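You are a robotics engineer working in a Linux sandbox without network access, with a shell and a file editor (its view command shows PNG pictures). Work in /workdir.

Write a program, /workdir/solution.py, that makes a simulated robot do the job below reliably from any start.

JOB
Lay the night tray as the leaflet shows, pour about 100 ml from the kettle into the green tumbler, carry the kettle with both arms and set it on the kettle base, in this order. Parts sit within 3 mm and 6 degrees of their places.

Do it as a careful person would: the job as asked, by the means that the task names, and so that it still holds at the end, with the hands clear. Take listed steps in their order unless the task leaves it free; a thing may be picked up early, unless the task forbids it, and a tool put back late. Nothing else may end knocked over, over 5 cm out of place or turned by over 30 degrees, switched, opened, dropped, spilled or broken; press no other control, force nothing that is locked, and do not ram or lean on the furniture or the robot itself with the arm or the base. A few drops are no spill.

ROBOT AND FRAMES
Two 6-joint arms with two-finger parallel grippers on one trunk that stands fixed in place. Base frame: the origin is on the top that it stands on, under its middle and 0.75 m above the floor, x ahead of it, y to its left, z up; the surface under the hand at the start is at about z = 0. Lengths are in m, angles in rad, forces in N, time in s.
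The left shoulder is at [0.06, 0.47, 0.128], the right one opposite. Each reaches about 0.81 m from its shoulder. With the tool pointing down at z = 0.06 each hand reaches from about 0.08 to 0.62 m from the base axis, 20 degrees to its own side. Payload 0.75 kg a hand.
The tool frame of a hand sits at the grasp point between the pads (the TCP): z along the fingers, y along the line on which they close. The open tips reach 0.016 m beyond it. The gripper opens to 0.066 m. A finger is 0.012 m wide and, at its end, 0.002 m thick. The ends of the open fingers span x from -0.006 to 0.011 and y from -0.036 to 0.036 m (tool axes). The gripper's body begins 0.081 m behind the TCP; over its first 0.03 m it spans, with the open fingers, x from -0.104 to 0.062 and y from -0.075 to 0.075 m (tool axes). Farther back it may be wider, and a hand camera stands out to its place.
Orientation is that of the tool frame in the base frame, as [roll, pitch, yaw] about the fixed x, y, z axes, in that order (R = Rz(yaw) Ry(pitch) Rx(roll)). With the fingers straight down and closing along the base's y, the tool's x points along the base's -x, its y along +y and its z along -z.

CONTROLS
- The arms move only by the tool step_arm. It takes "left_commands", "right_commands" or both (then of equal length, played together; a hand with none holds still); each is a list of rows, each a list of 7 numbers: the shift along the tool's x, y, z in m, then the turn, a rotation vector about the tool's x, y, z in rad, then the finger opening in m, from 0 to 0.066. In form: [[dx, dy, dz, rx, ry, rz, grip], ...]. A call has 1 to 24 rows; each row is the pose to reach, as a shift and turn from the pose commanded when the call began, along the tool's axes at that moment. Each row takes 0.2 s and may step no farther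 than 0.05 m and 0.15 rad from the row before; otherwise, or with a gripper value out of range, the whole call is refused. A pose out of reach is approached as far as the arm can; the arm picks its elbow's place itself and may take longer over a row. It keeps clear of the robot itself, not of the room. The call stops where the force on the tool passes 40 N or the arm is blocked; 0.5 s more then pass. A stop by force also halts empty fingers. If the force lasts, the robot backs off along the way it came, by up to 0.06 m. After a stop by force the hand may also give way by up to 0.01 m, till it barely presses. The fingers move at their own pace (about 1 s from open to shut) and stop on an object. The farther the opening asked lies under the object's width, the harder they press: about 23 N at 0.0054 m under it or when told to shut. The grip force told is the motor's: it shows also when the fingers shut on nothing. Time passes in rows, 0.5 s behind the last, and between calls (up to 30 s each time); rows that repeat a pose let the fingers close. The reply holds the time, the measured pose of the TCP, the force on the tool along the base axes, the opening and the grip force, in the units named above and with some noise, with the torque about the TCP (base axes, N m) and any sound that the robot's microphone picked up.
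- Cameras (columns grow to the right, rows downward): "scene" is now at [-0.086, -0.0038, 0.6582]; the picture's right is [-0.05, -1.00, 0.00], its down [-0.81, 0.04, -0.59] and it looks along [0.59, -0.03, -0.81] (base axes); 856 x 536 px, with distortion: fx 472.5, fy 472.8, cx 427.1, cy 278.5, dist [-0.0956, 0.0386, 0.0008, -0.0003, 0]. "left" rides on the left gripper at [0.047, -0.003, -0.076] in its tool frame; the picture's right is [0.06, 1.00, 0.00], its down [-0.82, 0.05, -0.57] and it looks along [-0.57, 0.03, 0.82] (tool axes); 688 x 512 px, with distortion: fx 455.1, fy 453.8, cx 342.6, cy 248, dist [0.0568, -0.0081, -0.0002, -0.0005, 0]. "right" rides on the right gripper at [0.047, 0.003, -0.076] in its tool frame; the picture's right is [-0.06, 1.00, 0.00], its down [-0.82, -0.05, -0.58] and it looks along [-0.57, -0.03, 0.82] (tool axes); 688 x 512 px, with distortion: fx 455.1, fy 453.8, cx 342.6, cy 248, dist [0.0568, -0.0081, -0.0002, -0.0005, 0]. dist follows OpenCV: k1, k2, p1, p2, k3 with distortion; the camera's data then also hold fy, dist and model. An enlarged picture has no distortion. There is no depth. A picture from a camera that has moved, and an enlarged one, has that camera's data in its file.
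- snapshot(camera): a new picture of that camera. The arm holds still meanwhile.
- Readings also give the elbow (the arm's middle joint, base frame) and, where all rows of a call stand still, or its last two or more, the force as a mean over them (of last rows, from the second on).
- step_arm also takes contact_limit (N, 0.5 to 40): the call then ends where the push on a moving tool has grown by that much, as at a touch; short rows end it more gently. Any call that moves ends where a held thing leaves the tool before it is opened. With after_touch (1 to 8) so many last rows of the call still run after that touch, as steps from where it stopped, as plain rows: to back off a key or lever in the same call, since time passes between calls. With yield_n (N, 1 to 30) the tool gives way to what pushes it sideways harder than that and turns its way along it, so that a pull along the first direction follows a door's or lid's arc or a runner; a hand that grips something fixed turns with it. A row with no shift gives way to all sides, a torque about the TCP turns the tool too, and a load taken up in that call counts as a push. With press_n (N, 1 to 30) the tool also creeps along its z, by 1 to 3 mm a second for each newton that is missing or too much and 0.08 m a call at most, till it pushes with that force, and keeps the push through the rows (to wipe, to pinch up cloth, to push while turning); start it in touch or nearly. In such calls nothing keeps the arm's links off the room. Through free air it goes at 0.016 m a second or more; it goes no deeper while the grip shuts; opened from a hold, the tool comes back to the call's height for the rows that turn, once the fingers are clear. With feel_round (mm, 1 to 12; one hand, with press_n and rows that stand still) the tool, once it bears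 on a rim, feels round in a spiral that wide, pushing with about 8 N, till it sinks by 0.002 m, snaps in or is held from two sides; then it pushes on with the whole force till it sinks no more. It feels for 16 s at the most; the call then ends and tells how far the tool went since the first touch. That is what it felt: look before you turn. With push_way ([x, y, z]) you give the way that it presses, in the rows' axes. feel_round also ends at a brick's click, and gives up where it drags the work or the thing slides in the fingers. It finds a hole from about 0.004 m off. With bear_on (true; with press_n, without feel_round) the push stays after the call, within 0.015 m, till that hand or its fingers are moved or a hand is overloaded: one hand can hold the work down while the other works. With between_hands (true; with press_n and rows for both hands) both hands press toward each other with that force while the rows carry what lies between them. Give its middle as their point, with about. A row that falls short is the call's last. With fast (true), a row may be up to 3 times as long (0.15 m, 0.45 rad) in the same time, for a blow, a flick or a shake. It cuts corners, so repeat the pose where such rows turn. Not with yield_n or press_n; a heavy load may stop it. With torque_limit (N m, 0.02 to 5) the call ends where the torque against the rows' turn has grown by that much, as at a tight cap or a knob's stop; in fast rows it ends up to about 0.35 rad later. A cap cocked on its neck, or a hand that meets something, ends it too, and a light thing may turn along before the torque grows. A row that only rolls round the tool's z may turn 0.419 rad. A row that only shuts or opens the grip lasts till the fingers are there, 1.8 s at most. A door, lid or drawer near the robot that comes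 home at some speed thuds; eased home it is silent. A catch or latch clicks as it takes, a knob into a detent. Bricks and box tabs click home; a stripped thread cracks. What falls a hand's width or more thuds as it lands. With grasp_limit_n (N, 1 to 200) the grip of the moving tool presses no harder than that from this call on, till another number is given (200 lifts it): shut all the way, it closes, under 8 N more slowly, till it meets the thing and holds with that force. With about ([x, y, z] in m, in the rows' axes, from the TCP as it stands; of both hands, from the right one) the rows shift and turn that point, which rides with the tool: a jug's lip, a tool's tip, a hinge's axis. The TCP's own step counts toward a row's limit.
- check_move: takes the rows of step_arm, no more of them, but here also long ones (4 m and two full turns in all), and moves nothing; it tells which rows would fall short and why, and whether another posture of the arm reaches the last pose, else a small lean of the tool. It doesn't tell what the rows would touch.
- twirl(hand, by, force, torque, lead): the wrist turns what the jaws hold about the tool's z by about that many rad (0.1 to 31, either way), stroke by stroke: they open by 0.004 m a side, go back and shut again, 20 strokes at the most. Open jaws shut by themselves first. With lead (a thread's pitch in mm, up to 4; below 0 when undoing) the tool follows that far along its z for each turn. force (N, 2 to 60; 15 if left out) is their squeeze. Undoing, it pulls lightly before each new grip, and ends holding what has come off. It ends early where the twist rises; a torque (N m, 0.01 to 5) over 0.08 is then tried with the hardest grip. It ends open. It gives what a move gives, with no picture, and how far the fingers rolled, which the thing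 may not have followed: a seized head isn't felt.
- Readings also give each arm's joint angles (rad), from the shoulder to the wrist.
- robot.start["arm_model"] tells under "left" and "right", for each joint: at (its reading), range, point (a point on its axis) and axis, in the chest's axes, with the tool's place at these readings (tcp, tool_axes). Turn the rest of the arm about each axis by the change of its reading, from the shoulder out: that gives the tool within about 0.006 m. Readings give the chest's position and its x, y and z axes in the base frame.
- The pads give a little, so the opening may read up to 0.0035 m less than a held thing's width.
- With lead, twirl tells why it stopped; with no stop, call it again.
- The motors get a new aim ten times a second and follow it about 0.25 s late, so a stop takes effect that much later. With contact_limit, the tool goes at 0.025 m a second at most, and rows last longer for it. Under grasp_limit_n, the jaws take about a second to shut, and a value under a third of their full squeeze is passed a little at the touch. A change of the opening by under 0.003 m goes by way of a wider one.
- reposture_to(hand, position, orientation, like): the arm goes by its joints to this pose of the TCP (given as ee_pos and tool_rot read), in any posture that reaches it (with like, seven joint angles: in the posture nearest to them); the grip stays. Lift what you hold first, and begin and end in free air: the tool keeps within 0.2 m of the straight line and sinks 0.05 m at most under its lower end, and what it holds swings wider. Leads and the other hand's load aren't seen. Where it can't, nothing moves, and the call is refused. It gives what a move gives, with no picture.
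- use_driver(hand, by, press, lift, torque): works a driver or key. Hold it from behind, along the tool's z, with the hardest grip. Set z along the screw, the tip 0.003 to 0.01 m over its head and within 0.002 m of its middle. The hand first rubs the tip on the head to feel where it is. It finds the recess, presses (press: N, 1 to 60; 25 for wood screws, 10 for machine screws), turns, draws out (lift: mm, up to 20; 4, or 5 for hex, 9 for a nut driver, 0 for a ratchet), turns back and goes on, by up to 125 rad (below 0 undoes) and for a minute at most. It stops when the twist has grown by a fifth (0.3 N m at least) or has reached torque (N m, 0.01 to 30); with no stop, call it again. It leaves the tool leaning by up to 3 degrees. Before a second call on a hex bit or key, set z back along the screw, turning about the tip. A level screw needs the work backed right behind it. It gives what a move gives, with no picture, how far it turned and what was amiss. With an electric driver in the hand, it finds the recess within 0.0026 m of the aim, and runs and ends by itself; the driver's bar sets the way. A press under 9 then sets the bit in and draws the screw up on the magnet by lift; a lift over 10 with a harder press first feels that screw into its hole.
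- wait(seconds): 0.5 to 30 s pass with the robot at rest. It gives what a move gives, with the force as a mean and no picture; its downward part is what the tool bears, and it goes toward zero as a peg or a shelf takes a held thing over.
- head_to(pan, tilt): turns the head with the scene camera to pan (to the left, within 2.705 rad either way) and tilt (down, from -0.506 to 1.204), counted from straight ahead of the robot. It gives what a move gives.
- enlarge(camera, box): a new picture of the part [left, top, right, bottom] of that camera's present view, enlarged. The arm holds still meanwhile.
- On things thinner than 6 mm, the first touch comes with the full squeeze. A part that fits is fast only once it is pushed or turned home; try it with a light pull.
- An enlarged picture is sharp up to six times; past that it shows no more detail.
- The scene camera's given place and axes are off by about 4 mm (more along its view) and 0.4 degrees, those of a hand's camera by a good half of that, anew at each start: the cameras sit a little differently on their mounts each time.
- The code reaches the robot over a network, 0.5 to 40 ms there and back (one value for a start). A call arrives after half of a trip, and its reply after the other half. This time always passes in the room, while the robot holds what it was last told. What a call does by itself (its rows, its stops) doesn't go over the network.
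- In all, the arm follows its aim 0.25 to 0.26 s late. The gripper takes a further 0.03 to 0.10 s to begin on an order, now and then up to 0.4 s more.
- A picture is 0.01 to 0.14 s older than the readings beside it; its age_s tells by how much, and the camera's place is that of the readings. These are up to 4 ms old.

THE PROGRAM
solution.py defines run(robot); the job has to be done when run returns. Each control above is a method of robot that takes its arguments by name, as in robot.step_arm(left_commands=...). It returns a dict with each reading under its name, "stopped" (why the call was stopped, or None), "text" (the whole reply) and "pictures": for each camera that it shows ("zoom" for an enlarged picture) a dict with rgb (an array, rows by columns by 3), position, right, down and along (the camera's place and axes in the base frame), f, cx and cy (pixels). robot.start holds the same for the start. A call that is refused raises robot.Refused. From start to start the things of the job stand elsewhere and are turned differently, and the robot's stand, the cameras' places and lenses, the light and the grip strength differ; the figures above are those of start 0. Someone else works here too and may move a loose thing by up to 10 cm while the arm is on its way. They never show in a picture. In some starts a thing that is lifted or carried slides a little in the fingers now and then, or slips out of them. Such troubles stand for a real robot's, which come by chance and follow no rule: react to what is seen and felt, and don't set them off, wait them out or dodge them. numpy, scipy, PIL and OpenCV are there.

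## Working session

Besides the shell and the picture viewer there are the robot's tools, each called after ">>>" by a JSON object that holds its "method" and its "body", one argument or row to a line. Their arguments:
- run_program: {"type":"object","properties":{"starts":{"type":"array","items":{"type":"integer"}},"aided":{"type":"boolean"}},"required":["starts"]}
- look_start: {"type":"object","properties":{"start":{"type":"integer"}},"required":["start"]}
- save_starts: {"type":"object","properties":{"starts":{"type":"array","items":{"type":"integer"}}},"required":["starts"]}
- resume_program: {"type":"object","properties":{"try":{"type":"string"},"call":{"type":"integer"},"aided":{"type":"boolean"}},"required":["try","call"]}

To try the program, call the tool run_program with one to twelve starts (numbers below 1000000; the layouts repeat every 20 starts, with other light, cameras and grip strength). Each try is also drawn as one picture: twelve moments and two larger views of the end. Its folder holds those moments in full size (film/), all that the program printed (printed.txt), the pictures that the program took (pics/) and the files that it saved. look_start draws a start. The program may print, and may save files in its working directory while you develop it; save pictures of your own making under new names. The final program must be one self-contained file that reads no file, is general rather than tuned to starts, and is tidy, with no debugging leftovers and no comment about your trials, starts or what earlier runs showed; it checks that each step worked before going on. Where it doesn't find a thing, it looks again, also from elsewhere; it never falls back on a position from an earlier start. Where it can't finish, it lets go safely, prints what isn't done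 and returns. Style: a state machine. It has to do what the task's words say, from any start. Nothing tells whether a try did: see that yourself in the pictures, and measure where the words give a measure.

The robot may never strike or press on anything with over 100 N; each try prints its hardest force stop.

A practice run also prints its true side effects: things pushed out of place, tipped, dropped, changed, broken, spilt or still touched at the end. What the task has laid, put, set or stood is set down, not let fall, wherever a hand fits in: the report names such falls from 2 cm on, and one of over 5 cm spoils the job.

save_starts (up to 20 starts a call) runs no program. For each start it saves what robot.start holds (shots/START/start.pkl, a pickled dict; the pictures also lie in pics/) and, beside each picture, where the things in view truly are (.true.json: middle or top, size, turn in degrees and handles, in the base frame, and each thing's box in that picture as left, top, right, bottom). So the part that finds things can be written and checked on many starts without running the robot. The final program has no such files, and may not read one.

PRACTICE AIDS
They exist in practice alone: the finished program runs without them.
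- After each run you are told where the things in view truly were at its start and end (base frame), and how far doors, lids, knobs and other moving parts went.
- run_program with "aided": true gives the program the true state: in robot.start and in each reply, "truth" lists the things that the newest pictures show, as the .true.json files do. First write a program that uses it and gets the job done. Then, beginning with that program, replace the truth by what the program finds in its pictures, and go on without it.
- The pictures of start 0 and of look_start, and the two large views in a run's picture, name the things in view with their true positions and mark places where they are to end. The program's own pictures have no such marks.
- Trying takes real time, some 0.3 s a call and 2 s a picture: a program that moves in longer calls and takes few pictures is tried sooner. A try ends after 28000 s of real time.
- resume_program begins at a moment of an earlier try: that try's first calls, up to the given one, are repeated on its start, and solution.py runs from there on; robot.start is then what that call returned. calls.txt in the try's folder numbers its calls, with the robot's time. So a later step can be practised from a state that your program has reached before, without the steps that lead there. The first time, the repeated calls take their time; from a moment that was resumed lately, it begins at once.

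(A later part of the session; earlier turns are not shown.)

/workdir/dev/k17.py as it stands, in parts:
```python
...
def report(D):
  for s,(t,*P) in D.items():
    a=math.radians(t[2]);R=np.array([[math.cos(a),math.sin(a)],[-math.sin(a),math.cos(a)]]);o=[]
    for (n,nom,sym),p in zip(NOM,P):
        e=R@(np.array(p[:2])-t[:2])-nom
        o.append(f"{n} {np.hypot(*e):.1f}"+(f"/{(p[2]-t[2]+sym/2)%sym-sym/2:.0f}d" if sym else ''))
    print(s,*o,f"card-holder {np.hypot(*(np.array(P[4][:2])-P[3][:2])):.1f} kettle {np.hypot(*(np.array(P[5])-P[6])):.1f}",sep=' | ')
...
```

```bash
cd /workdir; cat src/i_kettle.py; cat dev/m14.py; cat dev/rl.py; cat dev/build.sh
```

```text
# ---------------------------------------------------------------------------------- carrying the kettle

KETTLE_MIDDLE, KETTLE_WEIGHT, RIM = mm(3, 0, 80), 10.5, mm(0, 0, 110)
KETTLE_POINTS = np.vstack([circle(24) * np.interp(z, *np.array(KETTLE_WALL).T[1::-1]) * MM + z * MM * Z
                           for z in np.linspace(15, 189, 10)] + [SPOUT, mm(-66, 0, 162), mm(0, 0, 15), mm(122, 0, 60)])
# Places on the handle, and the way that it runs there. The left hand takes the top, the right one the lower part.
HANDLE_PLACES = {"left": [(mm(73, 0, 189), X)],
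                 "right": [(mm(118, 0, 100), unit(mm(-12, 0, -99))), (mm(113, 0, 80), unit(mm(-33, 0, -94)))]}
# For each hand: swings about the handle and pitches (degrees), and the share of the tilt that its pads let pass.
GRIP_CHOICES = {"left": (range(-10, 11, 10), range(-30, 1, 5), np.arange(0, 0.7, 0.15)),
                "right": (range(-40, 41, 10), range(-50, 11, 10), np.arange(0.15, 1.0, 0.15))}
# The handle tends to slide along the left fingers, so they reach well past it.
OVERREACH = {"left": shift(0.018 * Z), "right": np.eye(4)}
MOST_TORQUE = 16.0  # that a shoulder can still lift
STRIDES = mm(14, 16, 28, 50, 40, 50)  # how far each joint goes in a row

# A stage of the course is the kettle's tilt in degrees; the stages below 0 lift it straight off its base.
ON_BASE, LIFTED, READY, LAST_POUR = -10, 0, 40, 84
STAGES = np.r_[2 * ON_BASE, LIFTED:LAST_POUR + 1:4]
CHECKED_STAGES = np.r_[ON_BASE, ON_BASE, STAGES[2::2]]  # the first stands for the open hand before the handle


class Course:
    """The kettle's way from its base until it pours into a tumbler, as low as the things on the desk allow."""

    def __init__(self, rest, rim, turn, solids):
        self.turn = turn
        share = np.clip(STAGES / READY, 0, 1)
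        share -= 0.1 * np.sin(2 * math.pi * share)
        facing = spin(Z, turn * share) @ turning(rest)
        poses = facing @ spin(Y, -np.maximum(STAGES, 0) * DEG)
        poured = shift(rim + 0.008 * facing[:, :3, 0]) @ poses @ shift(-SPOUT)
        start, ready = placed(rest, KETTLE_MIDDLE), placed(poured[STAGES == READY][0], KETTLE_MIDDLE)
        carried = shift(start + share[:, None] * (ready - start) * [1, 1, 0]) @ poses @ shift(-KETTLE_MIDDLE)
        poses = np.where(STAGES[:, None, None] < READY, carried, poured)
        rises = np.arange(0.022, 0.2, 0.004)
        points = placed(shift(rises[:, None, None] * Z) @ poses, KETTLE_POINTS)
        is_free = (clearance(points, solids, most=0.03) > 0.02) & (points[..., 2].min(-1) > 0.03)
        heights = poses[:, 2, 3] + np.where(is_free, 0, rises[:, None]).max(0) + 0.004
        heights = np.maximum(heights, poses[:, 2, 3] + rises[0])
        middles = heights + turned(poses, KETTLE_MIDDLE)[:, 2]
        is_carried = STAGES <= READY
        eased = (middles[is_carried] - 0.005 * np.abs(STAGES[:, None] - STAGES[is_carried])).max(1)
        poses[2:, 2, 3] = (heights + np.maximum(eased - middles, 0))[2:]
        poses[:2] = shift([-0.025 * Z, 0.025 * Z]) @ rest
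        self.knots = poses @ shift(KETTLE_MIDDLE)

    def pose(self, stage):
        place = np.asarray(np.interp(stage, STAGES, np.arange(len(STAGES))))
        k = np.minimum(place.astype(int), len(STAGES) - 2)
        way = untwist(inverse(self.knots[k]) @ self.knots[k + 1])
        return self.knots[k] @ twist((place - k)[..., None] * way) @ shift(-KETTLE_MIDDLE)


def pivoted(grip, pivot, stage):
    """A hand's pose on the kettle. The pads let the handle pivot, so the hand need not tilt all the way."""
    return grip @ spin(Y, pivot * np.maximum(stage, 0) * DEG)


def hand_loads(kettle, upper, lower):
    """What the kettle puts on two points of its handle."""
    span, weight = turned(kettle, lower - upper), -KETTLE_WEIGHT * Z
    moment = np.cross(turned(kettle, KETTLE_MIDDLE - upper), weight)
    on_lower = (np.cross(moment, span) + 0.5 * dot(weight, span)[..., None] * span) / dot(span, span)[..., None]
    return weight - on_lower, on_lower


def handle_grips(side, kettle):
    """The grips that a hand can have without touching more than the handle: poses, pivots and costs."""
    rows, choices = [], itertools.product(HANDLE_PLACES[side], *GRIP_CHOICES[side], (0, 1))
    for (point, along), swing, pitch, pivot, flip in choices:
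        across = turned(spin(along, swing * DEG), Y)
        pose = frame(point, np.cross(across, along), across) @ spin(Y, pitch * DEG) @ spin(Z, math.pi * flip)
        cost = 0.8 * pivot + (swing / 35) ** 2 + (side == "left") * (pitch / 30) ** 2 + 10 * point[2]
        rows.append((pose, -pivot if flip else pivot, cost))
    poses, pivots, costs = map(np.array, zip(*rows))
    held = pivoted(poses, pivots, np.array([[0], [READY], [LAST_POUR]])) @ OVERREACH[side]
    is_clear = ((clearance(placed(held, finger_points(0.045)), kettle.body[:-2]) > -0.003)
                & (clearance(placed(held, HAND_POINTS), kettle.body) > 0.008)).all(0)
    return poses[is_clear], pivots[is_clear], costs[is_clear]


def best_grips(arm, grips, course, loads, solids, sight):
    """The few grips with which an arm follows a course best, as (cost, pose, pivot, tool poses)."""
    (poses, pivots, costs), stages = grips, CHECKED_STAGES
    tools = course.pose(stages) @ pivoted(poses[:, None], pivots[:, None], stages)
    tools[:, 0] = tools[:, 0] @ shift(-0.045 * Z)
    tools[:, 1:] = tools[:, 1:] @ OVERREACH[arm.side]
    q, room = arm.solve(tools)
    room = np.minimum(room.min(1), 0.8 - np.abs(np.diff(q, axis=1)).max((1, 2)))
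    chosen = np.flatnonzero(room > 0)
    torques = arm.torques(q[chosen], loads)[..., 1]
    spare = MOST_TORQUE - torques[:, stages > READY].max(1)
    costs = costs[chosen] + 0.06 / (room[chosen] + 0.03) + 5 * np.exp(-1.2 * spare) + 0.5 * torques[:, 1]
    found = []
    for cost, k in sorted(zip(costs[spare > 0], chosen[spare > 0]))[:40]:
        gap = arm.gaps(q[k], finger_points(OPEN), solids).min()
        view = arm.gaps(q[k, stages > 60], finger_points(OPEN), [sight]).min()
        if gap > 0.008 and view > 0:
            found.append((cost + 0.015 / gap - 60 * min(view, 0.015), poses[k], pivots[k], tools[k]))
    return sorted(found, key=lambda grip: grip[0])[:8]


def plan_pour(rig, kettle, rest, tumbler, solids, eye):
    """The best course from the kettle's rest, and pair of grips, that leave the head a view of the water."""
    rim, water = placed(tumbler.pose, RIM), placed(tumbler.pose, RIM / 2)
    sight = drum(12, 30, 400).at(frame(water, eye - water, Y))
    grips, plans = [handle_grips(arm.side, kettle) for arm in rig.arms], []
    upper, lower = HANDLE_PLACES["left"][0][0], HANDLE_PLACES["right"][-1][0]
    hand = np.vstack([finger_points(OPEN), HAND_POINTS])
    for turn in np.arange(-30, 61, 10) * DEG:
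        course = Course(rest, rim, turn, solids)
        view = clearance(placed(course.pose(np.arange(64, LAST_POUR, 6)), KETTLE_POINTS), [sight], most=0.02).min()
        if view < 0 or clearance(placed(course.pose(np.arange(2, LAST_POUR, 2)), KETTLE_POINTS), solids).min() < 0.012:
            continue
        loads = hand_loads(course.pose(CHECKED_STAGES), upper, lower)
        lefts, rights = (best_grips(arm, grips[k], course, loads[k], solids, sight) for k, arm in enumerate(rig.arms))
        for left, right in itertools.product(lefts, rights):
            if clearance(placed(inverse(left[3]) @ right[3], hand), HAND_HULL).min() > 0.012:
                plans.append((left[0] + right[0] - 40 * view + 0.3 * abs(turn), course, left[1:3], right[1:3]))
    if not plans:
        raise Trouble("no way to pour with both hands")
    return min(plans, key=lambda plan: plan[0])[1:]


class Carrier:
    """Moves the kettle along its course with both hands, and keeps the soft arms from sagging under it."""

    def __init__(self, rig, course, *grips):
        self.rig, self.course = rig, course
        self.grips, self.pivots = map(np.array, zip(*grips))
        self.offsets = np.zeros((2, 3))
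        self.stage = LIFTED
        self.astray = np.eye(4)  # leads from the course to the kettle, until that has been brought onto it
        self.widths = self.taken_at = None

    def pose(self, stage):
        return self.astray @ self.course.pose(stage)

    def holds(self, stage):
        return self.pose(stage) @ pivoted(self.grips, self.pivots, stage)

    def hands(self):
        """The points where the fingers hold the handle."""
        return np.array([origin(arm.tool() @ inverse(OVERREACH[arm.side])) for arm in self.rig.arms])

    def postures(self, stage):
        holds = shift(self.offsets) @ self.holds(stage)
        return np.array([arm.solve(hold @ OVERREACH[arm.side])[0] for arm, hold in zip(self.rig.arms, holds)])

    def free_arms(self):
        return [arm for arm in self.rig.arms if arm.grip > 0 or not 0.02 < arm.width < 0.05]

    def feel(self):
        """Makes sure that the fingers' openings have not jumped, as they do when the handle slides."""
        before, self.widths = self.widths, np.array([arm.width for arm in self.rig.arms])
        if self.free_arms():
            raise Trouble("a hand has lost the kettle")
        if before is not None and self.stage > LIFTED and np.abs(self.widths - before).max() > 0.0008:
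            raise Trouble("the kettle has slid in the hands")

    def is_loose(self):
        return norm(origin(self.grips) - self.taken_at).max() > 0.015

    def move(self, stage, share=1.0, gain=0.6):
        """Goes to a stage, bearing this share of the weight, and learns from where the hands come to rest."""
        aims = np.array([arm.aim for arm in self.rig.arms])
        count, lag = 1 + int((np.abs(self.postures(stage) - aims) / STRIDES).max()), aims - self.postures(self.stage)
        path = np.array([self.postures(stage + rest * (self.stage - stage)) + rest * lag
                         for rest in np.linspace(1, 0, count + 1)[1:]])
        for arm, load in zip(self.rig.arms, hand_loads(self.pose(stage), *origin(self.grips))):
            arm.load = share * load
        self.stage = stage
        self.rig.play(dict(zip(self.rig.arms, np.swapaxes(path, 0, 1))))
        self.feel()
        self.offsets = (self.offsets + gain * self.misses()).clip(-0.02, 0.02)

    def travel(self, stage):
        for step in np.linspace(self.stage, stage, 2 + int(abs(stage - self.stage) / 5))[1:]:
            self.move(step)

    def find_stage(self):
        """After a stop: takes the stage that is nearest to where the hands are."""
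        self.astray = np.eye(4)
        self.stage = min(range(ON_BASE, LAST_POUR),
                         key=lambda stage: norm(origin(self.holds(stage)) - self.hands()).sum())

    def slides(self):
        """The poses that the kettle may have come to by sliding in one hand and pivoting in the other."""
        hands = self.hands()
        rolls = about(hands[0], spin(unit(hands[1] - hands[0]), np.arange(-15, 16, 5) * DEG))
        pivots = [about(hand, spin(arm.tool()[:3, 1], np.arange(-36, 37, 2) * DEG))
                  for hand, arm in zip(hands, self.rig.arms)]
        return combined(rolls, np.concatenate(pivots)) @ self.felt()

    def swings(self):
        """The poses that the kettle may have swung to about the one hand that still holds it."""
        k = self.rig.arms.index(self.rig.other(*self.free_arms()))
        turns = combined(combined(yaws(31, 10, -30), spin(X, np.array([-10, 0, 10]) * DEG)),
                         spin(Y, -np.arange(0, 100, 6) * DEG))
        facing = turning(levelled(self.pose(min(self.stage, READY))))
        return shift(self.hands()[k]) @ facing @ turns @ shift(-origin(self.grips[k]))

    def meet(self, kettle):
        """Takes the kettle to be at this pose, beside the nearest stage of the course."""
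        stages = np.arange(LIFTED, LAST_POUR)
        ways = placed(self.course.pose(stages), KETTLE_POINTS) - placed(kettle, KETTLE_POINTS)
        self.stage = stages[norm(ways[..., :2]).mean(1).argmin()]
        self.astray = kettle @ inverse(self.course.pose(self.stage))

    def take_up(self, kettle):
        """Takes over the weight of the kettle where it stands or hangs, lifts it and brings it onto the course."""
        self.meet(kettle)
        self.grips[:, :3, 3] = self.taken_at = placed(inverse(kettle), self.hands())
        self.offsets, self.widths = np.zeros((2, 3)), None
        goal, lifts = self.course.pose(self.stage), shift(np.outer(mm(2.5, 6, 12.5, 20, 25), Z)) @ kettle
        count = 1 + int(norm(placed(goal, KETTLE_POINTS) - placed(lifts[-1], KETTLE_POINTS)).max() / 0.012)
        for k, pose in enumerate([*lifts, *between(lifts[-1], goal, count)]):
            self.astray = pose @ inverse(goal)
            self.move(self.stage, min(0.4 * (k + 1), 1), 0.4)

    def misses(self):
        """How far each hand is from its place, without the part that only stretches the handle."""
        wanted = origin(self.holds(self.stage))
        misses = wanted - self.hands()
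        along = unit(wanted[1] - wanted[0])
        return misses - np.outer([-0.5, 0.5], along * ((misses[1] - misses[0]) @ along))

    def felt(self):
        """The kettle's pose as the hands tell it."""
        wanted = origin(self.holds(self.stage))
        hands = wanted - self.misses()
        swing = np.cross(unit(wanted[1] - wanted[0]), unit(hands[1] - hands[0]))
        return shift(hands.mean(0)) @ spin(swing) @ shift(-wanted.mean(0)) @ self.pose(self.stage)

    def room(self, grips):
        """How far the arms would keep from their limits with these grips, here and on the kettle's base."""
        holds = np.array([self.pose(stage) @ pivoted(grips, self.pivots, stage) for stage in (ON_BASE, self.stage)])
        return min(arm.solve(holds[:, k] @ OVERREACH[arm.side])[1].min() for k, arm in enumerate(self.rig.arms))

    def correct(self, seen):
        """Moves the grips to where the kettle has slid in them.

        If it is only a little askew, turns them as well, unless that brings an arm to its limits."""
        places = placed(inverse(seen) @ self.felt(), origin(self.grips))
        grips = inverse(seen) @ self.pose(self.stage) @ self.grips
        if is_near(seen, self.felt(), 0.1, 7 * DEG) and self.room(grips) > min(LEAST_ROOM, self.room(self.grips)):
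            self.grips = grips
        self.grips[:, :3, 3] = places


exec(open('/workdir/dev/rl.py').read())
np.set_printoptions(precision=1)
_,job=get('021_start89','s0201_choose');print(len(job.laid))
t=job.tumbler;base=(t.grasp_costs,t.grasps)
extra=pitched(94,range(60,121,15),1.2)+pitched(14,range(75,121,15),1.2)
JOINT_LOW[0],JOINT_HIGH[0]=-2.5,2.5
def lying(x,y,head):return t.resting(np.array([x,y,0.]),np.array([spin(Z,head*DEG)@spin(Y,math.pi/2)]))[0]
cases=[(0,-.331,169),(0,-.331,-11),(0.06,-.338,180),(.06,-.338,0),(.155,-.375,135),(.155,-.375,-45),(.06,.338,0),(.155,.375,45),(.03,-.338,180),(.09,-.338,180),(.12,-.345,160),(.12,-.345,-20)]
for x,y,h in cases:
    out=[]
    for more in (0,1):
        t.grasp_costs,t.grasps=base
        if more:t.grasp_costs,t.grasps=np.r_[base[0],[c for c,_ in extra]],np.concatenate([base[1],[g for _,g in extra]])
        t.pose=lying(x,y,h);t0=time.time();m=job.planner.move(t,job.seat(t))
        out.append(m and f"{m.arm.side} c{m.cost:.1f} h{m.grasp[2,3]*1e3:.0f} roll{untwist(m.roll)[3]/DEG:.0f} lean{180-lean(m.start@m.grasp)/DEG:.0f} {time.time()-t0:.1f}s")
    print(x,y,h,out,flush=True)
# run library: load dumped fits/states of a traced run
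exec(open("/workdir/dev/lib.py").read())
__name__='__main__'
exec(open('/workdir/dev/trace.py').read())
def R(run):return glob.glob(f'/workdir/runs/{run}*')[0]
def get(run,pat):
    f=sorted(glob.glob(f'{R(run)}/st/{pat}*'))[0];o=undump(f)
    fresh={t.name:t for t in make_things()}
    for t in (o[0].things if isinstance(o[0],Eyes) else o[1].things):t.__dict__.update({k:v for k,v in fresh[t.name].__dict__.items() if k!='pose'})
    return o
def calls(run):return pickle.load(open(R(run)+'/calls.pkl','rb'))
def view_at(run,k,job):
    C={c[0]:c for c in calls(run)}
    js=[j for j in glob.glob(R(run)+'/pics/*.json') if not j.endswith('true.json') and not j.split('/')[-1].startswith('000')];js.sort(key=lambda j:int(j.split('/')[-1].split('_')[0]))
    p=json.load(open(js[[c for c in sorted(C) if C[c][1] in('snapshot','enlarge')].index(k)]));p['rgb']=cv2.imread(f'{R(run)}/vw/{k:04d}.png')[:,:,::-1];v=View(p);v.pose=v.pose@job.eyes.scene_error;return v
def last_tray_zoom(run,n):return max(c[0] for c in calls(run) if c[0]<=n and c[1]=='snapshot' and c[2]['camera']=='scene')+1
#!/bin/bash
# build.sh           -> final program
# build.sh trace [state.pkl] [extra.py] -> with logging (and resuming from a saved state)
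cd /workdir
cat src/*.py > solution.py
if [ "$1" = trace ]; then
  cat dev/trace.py >> solution.py
  [ -n "$2" ] && echo "RESUME = '$(realpath $2)'" >> solution.py
  [ -n "$3" ] && cat $3 >> solution.py
fi
python -c "compile(open('solution.py').read(),'s','exec')"
```

```bash
cd /workdir; cat > dev/k30.py <<'E'
from k17 import report
D={160:((255,170,-93),(259,244),(278,161,-93),(277,84),(216,123,87),(216,122,-93),(481,284),(484,286)),
162:((261,72,-99),(272,145),(284,61,-9),(273,-17),(219,28,81),(220,29,-99),(486,187),(484,186)),
164:((257,170,-90),(256,244),(281,161,180),(283,84),(221,120,-90),(221,119,-90),(485,284),(483,286)),
167:((271,156,-102),(286,228),(293,142,-102),(278,68),(226,115,-102),(225,113,-102),(482,284),(484,286)),
169:((261,159,-89),(260,233),(286,151,91),(288,73),(226,109,91),(225,108,-90),(482,286),(484,286)),
170:((169,76,-109),(196,146),(189,61,161),(166,-12),(120,40,-110),(121,40,-109),(434,188),(434,186)),
173:((269,77,-86),(264,150),(293,71,-177),(300,-6),(238,25,94),(238,25,-86),(482,186),(484,186)),
174:((266,161,-87),(261,237),(290,155,3),(297,77),(234,110,-87),(235,109,-86),(482,284),(484,286)),
179:((223,108,-101),(239,182),(245,95,-11),(233,19),(180,66,79),(180,67,-101),(481,235),(484,236))}
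if __name__=='__main__': report({**D,176:((189,11,-82),(179,86),(215,8,8),(227,-68),(161,-43,98),(161,-43,-82),(434,136),(434,135))})
E
python dev/k30.py; python dev/k18.py 030 k30; ls -d runs/*start{16,36,56,76,96,116,136,156,176} 2>/dev/null; for d in runs/*start{16,36,56,76,96,116}; do [ -d $d/st ] && echo $d $(ls $d/st | grep -i kettle | head -5); done; grep -n "def reach_kettle" -A45 src/*.py; cat dev/trace.py
```

```text
160 | tumbler 0.9 | tin 0.6/0d | jar 0.5 | holder 1.8/0d | card 1.4/0d | card-holder 1.0 kettle 3.6
162 | tumbler 1.3 | tin 0.9/0d | jar 1.1 | holder 0.4/0d | card 1.7/0d | card-holder 1.4 kettle 2.2
164 | tumbler 1.4 | tin 1.0/0d | jar 1.0 | holder 1.0/0d | card 1.4/0d | card-holder 1.0 kettle 2.8
167 | tumbler 1.5 | tin 1.2/0d | jar 0.9 | holder 0.7/0d | card 1.9/0d | card-holder 2.2 kettle 2.8
169 | tumbler 1.0 | tin 1.0/0d | jar 1.5 | holder 1.1/0d | card 1.9/-1d | card-holder 1.4 kettle 2.0
170 | tumbler 2.7 | tin 0.4/0d | jar 0.8 | holder 0.4/-1d | card 1.4/0d | card-holder 1.0 kettle 2.0
173 | tumbler 1.8 | tin 0.6/-1d | jar 0.9 | holder 0.5/0d | card 0.5/0d | card-holder 0.0 kettle 2.0
174 | tumbler 1.5 | tin 0.8/0d | jar 0.8 | holder 0.8/0d | card 1.4/1d | card-holder 1.4 kettle 2.8
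179 | tumbler 1.7 | tin 0.6/0d | jar 0.9 | holder 1.0/0d | card 1.7/0d | card-holder 1.0 kettle 3.2
176 | tumbler 0.9 | tin 1.9/0d | jar 1.6 | holder 0.5/0d | card 0.5/0d | card-holder 0.0 kettle 1.0
runs/012_start36
runs/016_start76
runs/022_start116
runs/030_start176
runs/016_start76 f0011_measure_kettle.pkl f0272_match_kettle.pkl f0279_match_kettle.pkl f0288_match_kettle.pkl f0296_match_kettle.pkl
src/z_job.py:443:    def reach_kettle(self):
src/z_job.py-444-        """Plans the pour, and puts the fingers of the free hands round the handle."""
src/z_job.py-445-        kettle = self.kettle
src/z_job.py-446-        if not self.carrier:
src/z_job.py-447-            self.carrier = Carrier(self.rig, *plan_pour(
src/z_job.py-448-                self.rig, kettle, kettle.pose if self.rest is None else self.rest, self.tumbler,
src/z_job.py-449-                self.planner.obstacles(None, [kettle]), origin(self.view.pose)))
src/z_job.py-450-        carrier = self.carrier
src/z_job.py-451-        free = [(self.rig.arms.index(arm), arm) for arm in carrier.free_arms()]
src/z_job.py-452-        carrier.meet(kettle.pose)
src/z_job.py-453-        for k, arm in free:
src/z_job.py-454-            arm.grip = OPEN
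src/z_job.py-455-            self.travel(arm, arm.solve(carrier.holds(carrier.stage)[k] @ shift(-0.045 * Z))[0])
src/z_job.py-456-        found = self.match_kettle(kettle.pose)
src/z_job.py-457-        if found.quality < KETTLE_FIT or not is_near(found.pose, kettle.pose, 0.015, 8 * DEG):
src/z_job.py-458-            raise Trouble("the kettle is no longer where it was")
src/z_job.py-459-        kettle.pose = found.pose
src/z_job.py-460-        for k, arm in free:
src/z_job.py-461-            carrier.meet(found.pose_in(k))
src/z_job.py-462-            hold = carrier.holds(carrier.stage)[k]
src/z_job.py-463-            self.rig.settle(arm, hold @ shift(-0.033 * Z), -0.012 * hold[:3, 2], 0.003)
src/z_job.py-464-            self.rig.settle(arm, hold @ OVERREACH[arm.side], -0.01 * hold[:3, 2], 0.0025)
src/z_job.py-465-        return State.GRASP_KETTLE
src/z_job.py-466-
src/z_job.py-467-    def grasp_kettle(self):
src/z_job.py-468-        """Closes the hands, and lifts the kettle onto its course."""
src/z_job.py-469-        carrier = self.carrier
src/z_job.py-470-        self.rig.set_grip(self.rig.arms, 0.0)
src/z_job.py-471-        found = self.match_kettle(self.kettle.pose)
src/z_job.py-472-        if carrier.free_arms() or found.quality < KETTLE_FIT:
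src/z_job.py-473-            raise Trouble("a hand has missed the kettle's handle")
src/z_job.py-474-        if self.rest is None:
src/z_job.py-475-            self.rest = found.pose
src/z_job.py-476-            carrier.course = Course(self.rest, placed(self.tumbler.pose, RIM), carrier.course.turn,
src/z_job.py-477-                                    self.planner.obstacles(None, [self.kettle]))
src/z_job.py-478-        self.is_carrying = True
src/z_job.py-479-        carrier.take_up(found.pose)
src/z_job.py-480-        self.check_carry()
src/z_job.py-481-        if self.kettle.pose[2, 3] < self.rest[2, 3] + 0.012:
src/z_job.py-482-            raise Trouble("the kettle has not come off its base")
src/z_job.py-483-        return self.next_with_kettle(True)
src/z_job.py-484-
src/z_job.py-485-    def next_with_kettle(self, is_firm):
src/z_job.py-486-        """A kettle that is not held firmly goes back to its base, to be taken anew."""
src/z_job.py-487-        if self.gauge:
src/z_job.py-488-            return State.MEASURE


# ======== development wrapper (not part of the final program)
import pickle, time, traceback, os, io, sys
np.set_printoptions(precision=1, suppress=True, linewidth=200)
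RESUME = None
class Proxy:
    def __init__(s, robot): s.robot, s.n, s.start, s.Refused, s.clock, s.truth, s.calls = robot, 0, robot.start, robot.Refused, 0, None, []
    def __getattr__(s, name):
        def call(**kw):
            s.n += 1
            if time.time() - TR['t0'] > TR.get('cap', 80 * 60): raise RuntimeError('watchdog')
            try: r = getattr(s.robot, name)(**kw)
            except s.robot.Refused as e:
                note(f'   REFUSED {name} {e}'); raise
            s.clock = r.get('clock', s.clock); s.truth = r.get('truth', s.truth)
            s.calls.append((s.n, name, kw, {k: v for k, v in r.items() if k != 'pictures'},
                            {a.side: dict(aim=a.aim.copy(), trim=a.trim.copy(), way=a.way.copy(), load=a.load.copy(), told=a.told.copy()) for a in TR['job'].rig.arms} if 'job' in TR else None))
            if r.get('stopped'): note(f"   STOP {r['stopped']}")
            if r.get('sound') or 'thud' in r.get('text', ''): note('   SOUND ' + str(r.get('sound') or r['text'][-200:]))
            return r
        return call
TR = {}
def note(*a):
    with open('trace.txt', 'a') as f: print(f"{TR['px'].n:4d}", *a, file=f)
class Pk(pickle.Pickler):
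    def persistent_id(s, o):
        if isinstance(o, Proxy): return ('robot',)
        if isinstance(o, type) and globals().get(o.__name__) is o and o.__module__ == Job.__module__: return ('class', o.__name__)
        if isinstance(o, Shape): return ('class', next(k for k, v in globals().items() if v is o))
        if isinstance(o, View):
            return ('view', o.file, {k: v for k, v in o.__dict__.items() if k not in ('rgb', 'blurs', 'hidden', 'robot')}, np.packbits(o.hidden), np.packbits(o.robot))
        if isinstance(o, dict) and 'pictures' in o: return ('dict', {k: v for k, v in o.items() if k != 'pictures'})
class Unpk(pickle.Unpickler):
    robot = None
    def persistent_load(s, p):
        if p[0] == 'robot': return s.robot
        if p[0] == 'class': return globals()[p[1]]
        if p[0] == 'dict': return p[1]
        v = View.__new__(View); v.__dict__.update(p[2]); v.blurs = {}
        v.rgb = cv2.imread(p[1])[:, :, ::-1].astype(np.float32); h, w = v.rgb.shape[:2]
        v.hidden, v.robot = (np.unpackbits(m)[:h * w].reshape(h, w).copy() for m in p[3:])
        return v
def dump(o, name):
    os.makedirs('st', exist_ok=True)
    with open(f'st/{name}.pkl', 'wb') as f: Pk(f).dump(o)
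def undump(path, robot=None):
    u = Unpk(open(path, 'rb')); u.robot = robot; return u.load()
def overlay(tag, thing, found, views):
    os.makedirs('ov', exist_ok=True); ims = []
    for k, view in enumerate(views):
        im = np.clip(view.rgb[:, :, ::-1] * min(2.5, 130 / view.rgb.mean()), 0, 255).astype(np.uint8).copy()
        im[view.hidden > 0] = im[view.hidden > 0] * 0.75 + np.uint8([40, 0, 40])
        for u in view.outline(thing.shape, shift(found.state[6 + 3 * k:9 + 3 * k]) @ found.pose)[1]:
            if abs(u).max() < 1e4: cv2.circle(im, (int(u[0] * 16), int(u[1] * 16)), 20, (0, 255, 0), -1, cv2.LINE_AA, 4)
        ims.append(im[:512])
    im = np.hstack(ims); cv2.putText(im, f"{TR['px'].n} {tag} {thing.name} q{found.quality:.2f}", (4, 26), 0, .9, (0, 255, 255), 2)
    cv2.imwrite(f"ov/{TR['px'].n:04d}_{tag}_{thing.name.split()[-1]}.jpg", im)
def off(a, b):
    w = untwist(inverse(a) @ b); return f'{w[:3] * 1e3}mm {w[3:] / DEG}deg'
def install():
    look = Eyes.look
    def look2(s, arm=None, box=None):
        v = look(s, arm, box)
        os.makedirs('vw', exist_ok=True); v.file = os.path.abspath(f"vw/{TR['px'].n:04d}.png")
        cv2.imwrite(v.file, v.rgb[:, :, ::-1].astype(np.uint8), [cv2.IMWRITE_PNG_COMPRESSION, 1]); v.truth = TR['px'].truth; return v
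    Eyes.look = look2
    depth = [0]
    def spy(name, get):
        f = getattr(Eyes, name)
        def g(s, thing, *a, **k):
            before = thing.pose; top = not depth[0]
            if top and name != 'confirm': dump((s, thing, a, k), f"f{TR['px'].n:04d}_{name}_{thing.name.split()[-1]}")
            depth[0] += 1
            try: m = f(s, thing, *a, **k)
            finally: depth[0] -= 1
            if name == 'match': TR['q'] = m.quality
            if top and name == 'confirm':
                if not m and before is not None: note(f'   not confirmed: {thing.name} q{TR["q"]:.2f}')
            elif top:
                note(f"   {name} {thing.name} q{m.quality:.2f} w{m.worth:.2f} seen{m.seen * 1e3:.0f}", off(before, m.pose) if before is not None else (placed(m.pose, thing.shape.middle) * 1e3, f'lean{lean(m.pose) / DEG:.0f}'))
                overlay(name[6:] or name, thing, m, m.views)
            return m
        setattr(Eyes, name, g)
    for name in ('match', 'match_near', 'measure', 'match_from_afar', 'match_before_hand', 'match_held', 'confirm', 'match_seated', 'match_resting'):
        if name == 'match_near':
            def quiet(s, *a, f=Eyes.match_near, **k):
                depth[0] += 1
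                try: return f(s, *a, **k)
                finally: depth[0] -= 1
            Eyes.match_near = quiet
        else: spy(name, None)
    settle = Rig.settle
    def settle2(s, arm, tool, *a, **k):
        n = TR['px'].n; r = settle(s, arm, tool, *a, **k); note(f"   settle {TR['px'].n - n} calls", (origin(arm.tool()) - origin(tool)) * 1e3, untwist(arm.tool() @ inverse(tool))[3:] / DEG); return r
    Rig.settle = settle2
    grip = Rig.set_grip
    def grip2(s, arms, *a, **k):
        r = grip(s, arms, *a, **k); note('   grip', a, [f"{x.width * 1e3:.1f} {s.reply[x.side + '_gripper_force']}N" for x in arms]); return r
    Rig.set_grip = grip2
    cmove = Carrier.move
    def cmove2(s, stage, *a, **k):
        n = TR['px'].n; r = cmove(s, stage, *a, **k); rep = s.rig.reply
        tr = [(o['centre'], o['yaw'], o['tilt']) for o in TR['px'].truth or [] if o['name'] == 'kettle']
        note(f"   carry {stage:.1f} felt{lean(s.felt()) / DEG:.1f} t{rep['clock']:.1f} miss", (s.misses() * 1e3).ravel().round(0), 'off', (s.offsets * 1e3).ravel().round(0), 'w', [round(x.width * 1e3, 1) for x in s.rig.arms],
             'F', np.r_[rep['left_contact_force'], rep['right_contact_force']].round(0), tr or ''); return r
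    Carrier.move = cmove2
    flow, level, blue = Gauge.shows_flow, Gauge.level, Gauge.blueness
    def flow2(a, b):
        c = np.abs(a - b)[np.isfinite(a - b)]; r = flow(a, b)
        note(f"   flow {r} seen{c.size / a.size:.2f} q25 {np.quantile(c, .25):.4f} n", [int((c > t).sum()) for t in (.04, .06, .08, .12)]); return r
    def level2(s, b):
        r = level(s, b); note(f"   level {r * 1e3:.0f} {millilitres(r):.0f}ml t{TR['px'].clock:.1f}"); return r
    def blue2(s):
        b = blue(s); os.makedirs('bl', exist_ok=True); np.save(f"bl/{TR['px'].n:04d}.npy", b.astype(np.float16)); return b
    Gauge.shows_flow, Gauge.level, Gauge.blueness = staticmethod(flow2), level2, blue2
    plan = plan_pour
    def plan2(*a):
        r = plan(*a); note(f'   pour turn{r[0].turn / DEG:.0f}', [(g[:3, 3] * 1e3, g[:3, 2] * 10, round(p, 2)) for g, p in r[1:]]); return r
    globals()['plan_pour'] = plan2
    move = Planner.move
    def move2(s, part, *a, **k):
        m = move(s, part, *a, **k)
        note(f'   plan {part.name}', m and f"{m.arm.side} cost{m.cost:.1f} final{int(m.is_final)} lean{180 - lean(m.start @ m.grasp) / DEG:.0f}>{180 - lean(m.goal @ m.grasp) / DEG:.0f} h{m.grasp[2, 3] * 1e3:.0f} roll{untwist(m.roll)[3] / DEG:.0f} from{origin(m.start) * 1e3} to{origin(m.goal) * 1e3}"); return m
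    Planner.move = move2
    for state in State:
        if state is State.DONE: continue
        def wrapped(s, f=getattr(Job, state.name.lower()), state=state):
            px = TR['px']; dump((state.name, s), f's{px.n:04d}_{state.name.lower()}')
            note(f"{state.name} {s.part.name if s.part else ''} clock{px.clock:.0f} real{time.time() - TR['t0']:.0f} cpu{time.process_time():.0f}")
            try: return f(s)
            except Trouble as e:
                note('   TROUBLE', e); raise
        setattr(Job, state.name.lower(), wrapped)
def run(robot):
    TR.update(px=Proxy(robot), t0=time.time()); install(); px = TR['px']
    try:
        if RESUME:
            name, job = undump(RESUME, px); px.n = int(os.path.basename(RESUME)[1:5]); job.state = State[name]
            if 'patch' in globals(): patch(job)
        else: job = Job(px)
        TR['job'] = job
        job.run()
    except Exception:
        note(traceback.format_exc()); print(traceback.format_exc()[-700:])
    finally:
        pickle.dump(px.calls, open('calls.pkl', 'wb')); note(f"END clock{px.clock:.0f} real{time.time() - TR['t0']:.0f} cpu{time.process_time():.0f}")
```

```bash
cd /workdir; ls runs/030_start176 runs/030_start176/pics | head -30; wc -l runs/030_start176/calls.txt; tail -30 runs/030_start176/calls.txt | cut -c1-200; diff -r dev/src_027 src; diff dev/solution_022.py dev/solution_030.py | head -300
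```

```text
runs/030_start176:
calls.txt
film
film.png
pics
printed.txt
solution.py

runs/030_start176/pics:
000_left.json
000_left.png
000_right.json
000_right.png
000_scene.json
000_scene.png
004_scene.json
004_scene.png
005_zoom.json
005_zoom.png
006_zoom.json
006_zoom.png
007_scene.json
007_scene.png
008_zoom.json
008_zoom.png
009_zoom.json
009_zoom.png
010_zoom.json
010_zoom.png
011_zoom.json
325 runs/030_start176/calls.txt
296 472.0 s snapshot
297 472.1 s enlarge
298 472.7 s enlarge
299 477.6 s wait
300 478.7 s step_arm
301 479.7 s wait
302 479.7 s snapshot
303 479.8 s enlarge
304 480.5 s enlarge
305 485.4 s wait
306 486.5 s step_arm
307 487.5 s wait
308 487.5 s snapshot
309 487.6 s enlarge
310 488.1 s enlarge
311 492.6 s wait
312 493.7 s step_arm
313 494.7 s wait
314 494.7 s snapshot
315 494.7 s enlarge
316 495.3 s enlarge
317 499.7 s wait
318 500.8 s step_arm
319 501.8 s wait
320 501.9 s snapshot
321 501.9 s enlarge
322 502.5 s enlarge
323 507.1 s wait
324 508.2 s step_arm
325 509.3 s wait
diff -r dev/src_027/b_robot.py src/b_robot.py
5,6c5,6
< JOINT_LOW = np.array([-2.0, -1.1, 0.25, -2.85, 0.22, -3.0])
< JOINT_HIGH = np.array([2.0, 1.18, 2.75, 2.85, 2.14, 3.0])
---
> JOINT_LOW = np.array([-2.5, -1.1, 0.25, -2.85, 0.22, -3.0])
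> JOINT_HIGH = np.array([2.5, 1.18, 2.75, 2.85, 2.14, 3.0])
23a24
> ARM_BASES = [drum(115, 0, 90).at(shift([0.06, y, 0])) for y in (-0.47, 0.47)]  # as the robot itself has them
143c144
<         its mast, and goes by the readings for that."""
---
>         its mast and the arms' bases, and goes by the readings for that."""
148c149
<         tool, avoided = links[..., 6, :, :], [*solids, *keep_out]
---
>         tool, as_read, avoided = links[..., 6, :, :], self.ideal_tool(q), [*solids, *keep_out]
152c153,154
<              (np.concatenate(limbs, -2), avoided, 0.045), (placed(self.ideal_tool(q), HAND_POINTS), [MAST], 0.007))])
---
>              (np.concatenate(limbs, -2), avoided, 0.045), (placed(as_read, HAND_POINTS), [MAST], 0.007),
>              (placed(as_read, tips), ARM_BASES, 0.0))])
diff -r dev/src_027/z_job.py src/z_job.py
626c626,628
<         """Finds how the kettle hangs now, and rights it so far that no water runs."""
---
>         """Rights the kettle so far that no water runs, and finds how it hangs now.
> 
>         If it is less tilted than was thought, it may have been so at the last dry stage as well."""
627a630,631
>         if carrier.stage > self.dry_stage and not carrier.free_arms():
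>             carrier.move(self.dry_stage)
631a636
>             thought = lean(carrier.felt())
632a638
>             self.dry_stage = max(self.dry_stage - max(thought - lean(self.kettle.pose), 0) / DEG, READY)
197,198c197,199
< JOINT_LOW = np.array([-2.0, -1.1, 0.25, -2.85, 0.22, -3.0])
< JOINT_HIGH = np.array([2.0, 1.18, 2.75, 2.85, 2.14, 3.0])
---
> JOINT_LOW = np.array([-2.5, -1.1, 0.25, -2.85, 0.22, -3.0])
> JOINT_HIGH = np.array([2.5, 1.18, 2.75, 2.85, 2.14, 3.0])
> LEAST_ROOM = -0.1  # the limits above keep a margin, and this much of it may be used up
214a216
> ARM_BASES = [drum(115, 0, 90).at(shift([0.06, y, 0])) for y in (-0.47, 0.47)]  # as the robot itself has them
334c336
<         its mast, and goes by the readings for that."""
---
>         its mast and the arms' bases, and goes by the readings for that."""
339c341
<         tool, avoided = links[..., 6, :, :], [*solids, *keep_out]
---
>         tool, as_read, avoided = links[..., 6, :, :], self.ideal_tool(q), [*solids, *keep_out]
343c345,346
<              (np.concatenate(limbs, -2), avoided, 0.045), (placed(self.ideal_tool(q), HAND_POINTS), [MAST], 0.007))])
---
>              (np.concatenate(limbs, -2), avoided, 0.045), (placed(as_read, HAND_POINTS), [MAST], 0.007),
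>              (placed(as_read, tips), ARM_BASES, 0.0))])
364,366c367,371
<     def line(self, tool, step, start=None):
<         """Joint readings along the straight way to a tool pose, in steps of about this length."""
<         start = self.tool(self.aim) if start is None else start
---
>     def line(self, tool, step):
>         """Joint readings along the straight way to a tool pose, in steps of about this length.
> 
>         An arm that stands close to a limit may still move, as long as it comes hardly closer."""
>         start = self.tool(self.aim)
370c375
<         if room.min() < -0.1:
---
>         if room.min() < min(LEAST_ROOM, self.solve(start)[1] - 0.05):
870,872c875,878
<         """The pose, and for a part that lies on its side also the one with its ends changed over."""
<         is_lying = abs(pose[2, 2]) < 0.6
<         return about(placed(pose, self.shape.middle), yaws(360, 180 if is_lying else 360)) @ pose
---
>         """The pose, and for a part that does not stand upright also the one with its ends changed over."""
>         axis = Z if abs(pose[2, 2]) < 0.6 else pose[:3, 0]
>         turns = spin(axis, np.arange(2 if pose[2, 2] < 0.6 else 1) * math.pi)
>         return about(placed(pose, self.shape.middle), turns) @ pose
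1038c1044,1046
<         """The best fit from any of the guesses, judged by edges and colours."""
---
>         """The best fit from any of the guesses, judged by edges and colours.
> 
>         An upturned part has fewer edges to show and fits too easily, so it counts for less."""
1046a1055
>             found.worth *= 0.85 if found.pose[2, 2] < -0.6 else 1
1161c1170,1172
<         """The fit of a part that the hand is about to take; the head could not well tell how far off it is."""
---
>         """The fit of a part that the hand is about to take; the head could not well tell how far off it is.
> 
>         The head tells a part's ends apart better than the hand does: only a far better fit changes them over."""
1167c1178,1179
<                    found.quality - 5 * norm(placed(found.pose, part.shape.middle) - part.middle()))
---
>                    found.quality - 5 * norm(placed(found.pose, part.shape.middle) - part.middle())
>                    + 0.06 * np.sign(dot(found.pose[:3, 2], part.pose[:3, 2])))
1647a1660,1664
>     def room(self, grips):
>         """How far the arms would keep from their limits with these grips, here and on the kettle's base."""
>         holds = np.array([self.pose(stage) @ pivoted(grips, self.pivots, stage) for stage in (ON_BASE, self.stage)])
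>         return min(arm.solve(holds[:, k] @ OVERREACH[arm.side])[1].min() for k, arm in enumerate(self.rig.arms))
> 
1649c1666,1668
<         """Moves the grips to where the kettle has slid in them; if it is only a little askew, turns them as well."""
---
>         """Moves the grips to where the kettle has slid in them.
> 
>         If it is only a little askew, turns them as well, unless that brings an arm to its limits."""
1651,1652c1670,1672
<         if is_near(seen, self.felt(), 0.1, 7 * DEG):
<             self.grips = inverse(seen) @ self.pose(self.stage) @ self.grips
---
>         grips = inverse(seen) @ self.pose(self.stage) @ self.grips
>         if is_near(seen, self.felt(), 0.1, 7 * DEG) and self.room(grips) > min(LEAST_ROOM, self.room(self.grips)):
>             self.grips = grips
1709a1730
>     LOOK_AGAIN = enum.auto()
1736a1758
> LOOKOUTS = (0.15, 0), (0.15, 30), (0.38, 10)  # how far aside a hand looks at the desk from, and at what pitch
1750a1773
>         self.lookouts = [(arm, *lookout) for lookout in LOOKOUTS for arm in self.rig.arms]
1751a1775
>         self.doubts = 0
1753c1777
<         self.carrier = self.gauge = self.rest = self.kettle_at_first = None
---
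>         self.carrier = self.gauge = self.rest = self.aimed_at = self.kettle_at_first = None
1782c1806
<         """Slides the hand away; at the edge of its reach, also toward its shoulder."""
---
>         """Slides the hand away; at the edge of its reach also toward its shoulder, or else less far."""
1784,1785c1808,1811
<         tools = shift(away + np.outer(mm(0, 10, 20, 40), inward)) @ arm.tool(arm.aim)
<         self.rig.slide(arm, tools[(arm.solve(tools)[1] > -0.05).argmax()], 0.008)
---
>         ways = [share * away + aside * inward for share in (1, 0.6, 0.3) for aside in mm(0, 10, 20, 40)]
>         tools = shift(ways) @ arm.tool(arm.aim)
>         enough = min(LEAST_ROOM / 2, arm.solve(arm.tool(arm.aim))[1] - 0.04)
>         self.rig.slide(arm, tools[np.minimum(arm.solve(tools)[1], enough).argmax()], 0.008)
1798a1825,1830
>     def find_from_hand(self, thing, arm, side, pitch):
>         self.travel(arm, hand_down(arm, 0.27, side, 0.34, pitch))
>         found = self.eyes.find(thing, self.eyes.overview(arm))
>         self.park()
>         return found
> 
1802c1834
<         for arm, (side, pitch) in itertools.product(self.rig.arms, ((0.15, 0), (0.15, 30), (0.38, 10))):
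---
>         for lookout in self.lookouts:
1804,1806c1836
<                 self.travel(arm, hand_down(arm, 0.27, side, 0.34, pitch))
<                 found = self.eyes.find(thing, self.eyes.overview(arm))
<                 self.park()
---
>                 found = self.find_from_hand(thing, *lookout)
1915c1945,1946
<             raise Trouble(f"no way to take the {part.name}")
---
>             print(f"choose: no way to take the {part.name}")
>             return State.LOOK_AGAIN
1918a1950,1957
>     def look_again(self):
>         """A part that no hand can take may have been misread: the head and the hands in turn measure it anew."""
>         self.part.pose = None
>         if self.doubts % 2:
>             self.find_from_hand(self.part, *self.lookouts[self.doubts // 2 % len(self.lookouts)])
>         self.doubts += 1
>         return State.LOOK
> 
2084c2123,2125
<         """Whether the kettle stands where it stood on its base, however it is turned."""
---
>         """Whether the kettle stands where it stood on its base, however it is turned.
> 
>         If it was set down a little off, the next try aims off the other way."""
2090c2131,2134
<         return found.quality > GOOD_FIT and norm(origin(found.pose) - self.kettle_at_first) < KETTLE_LEEWAY
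---
>         miss = origin(found.pose) - self.kettle_at_first
>         if found.quality > GOOD_FIT and self.aimed_at is not None and norm(miss) < 4 * KETTLE_LEEWAY:
>             self.rest = shift(-0.6 * miss * [1, 1, 0]) @ self.aimed_at
>         return found.quality > GOOD_FIT and norm(miss) < KETTLE_LEEWAY
2254a2299
>             self.aimed_at = self.rest
2268c2313,2314
<             self.leave_handle(arm)
---
>             if clearance(origin(arm.tool())[None], self.kettle.solids()) < 0.025:
>                 self.leave_handle(arm)
2301c2347,2349
<         """Finds how the kettle hangs now, and rights it so far that no water runs."""
---
>         """Rights the kettle so far that no water runs, and finds how it hangs now.
> 
>         If it is less tilted than was thought, it may have been so at the last dry stage as well."""
2302a2351,2352
>         if carrier.stage > self.dry_stage and not carrier.free_arms():
>             carrier.move(self.dry_stage)
2306a2357
>             thought = lean(carrier.felt())
2307a2359
>             self.dry_stage = max(self.dry_stage - max(thought - lean(self.kettle.pose), 0) / DEG, READY)
```

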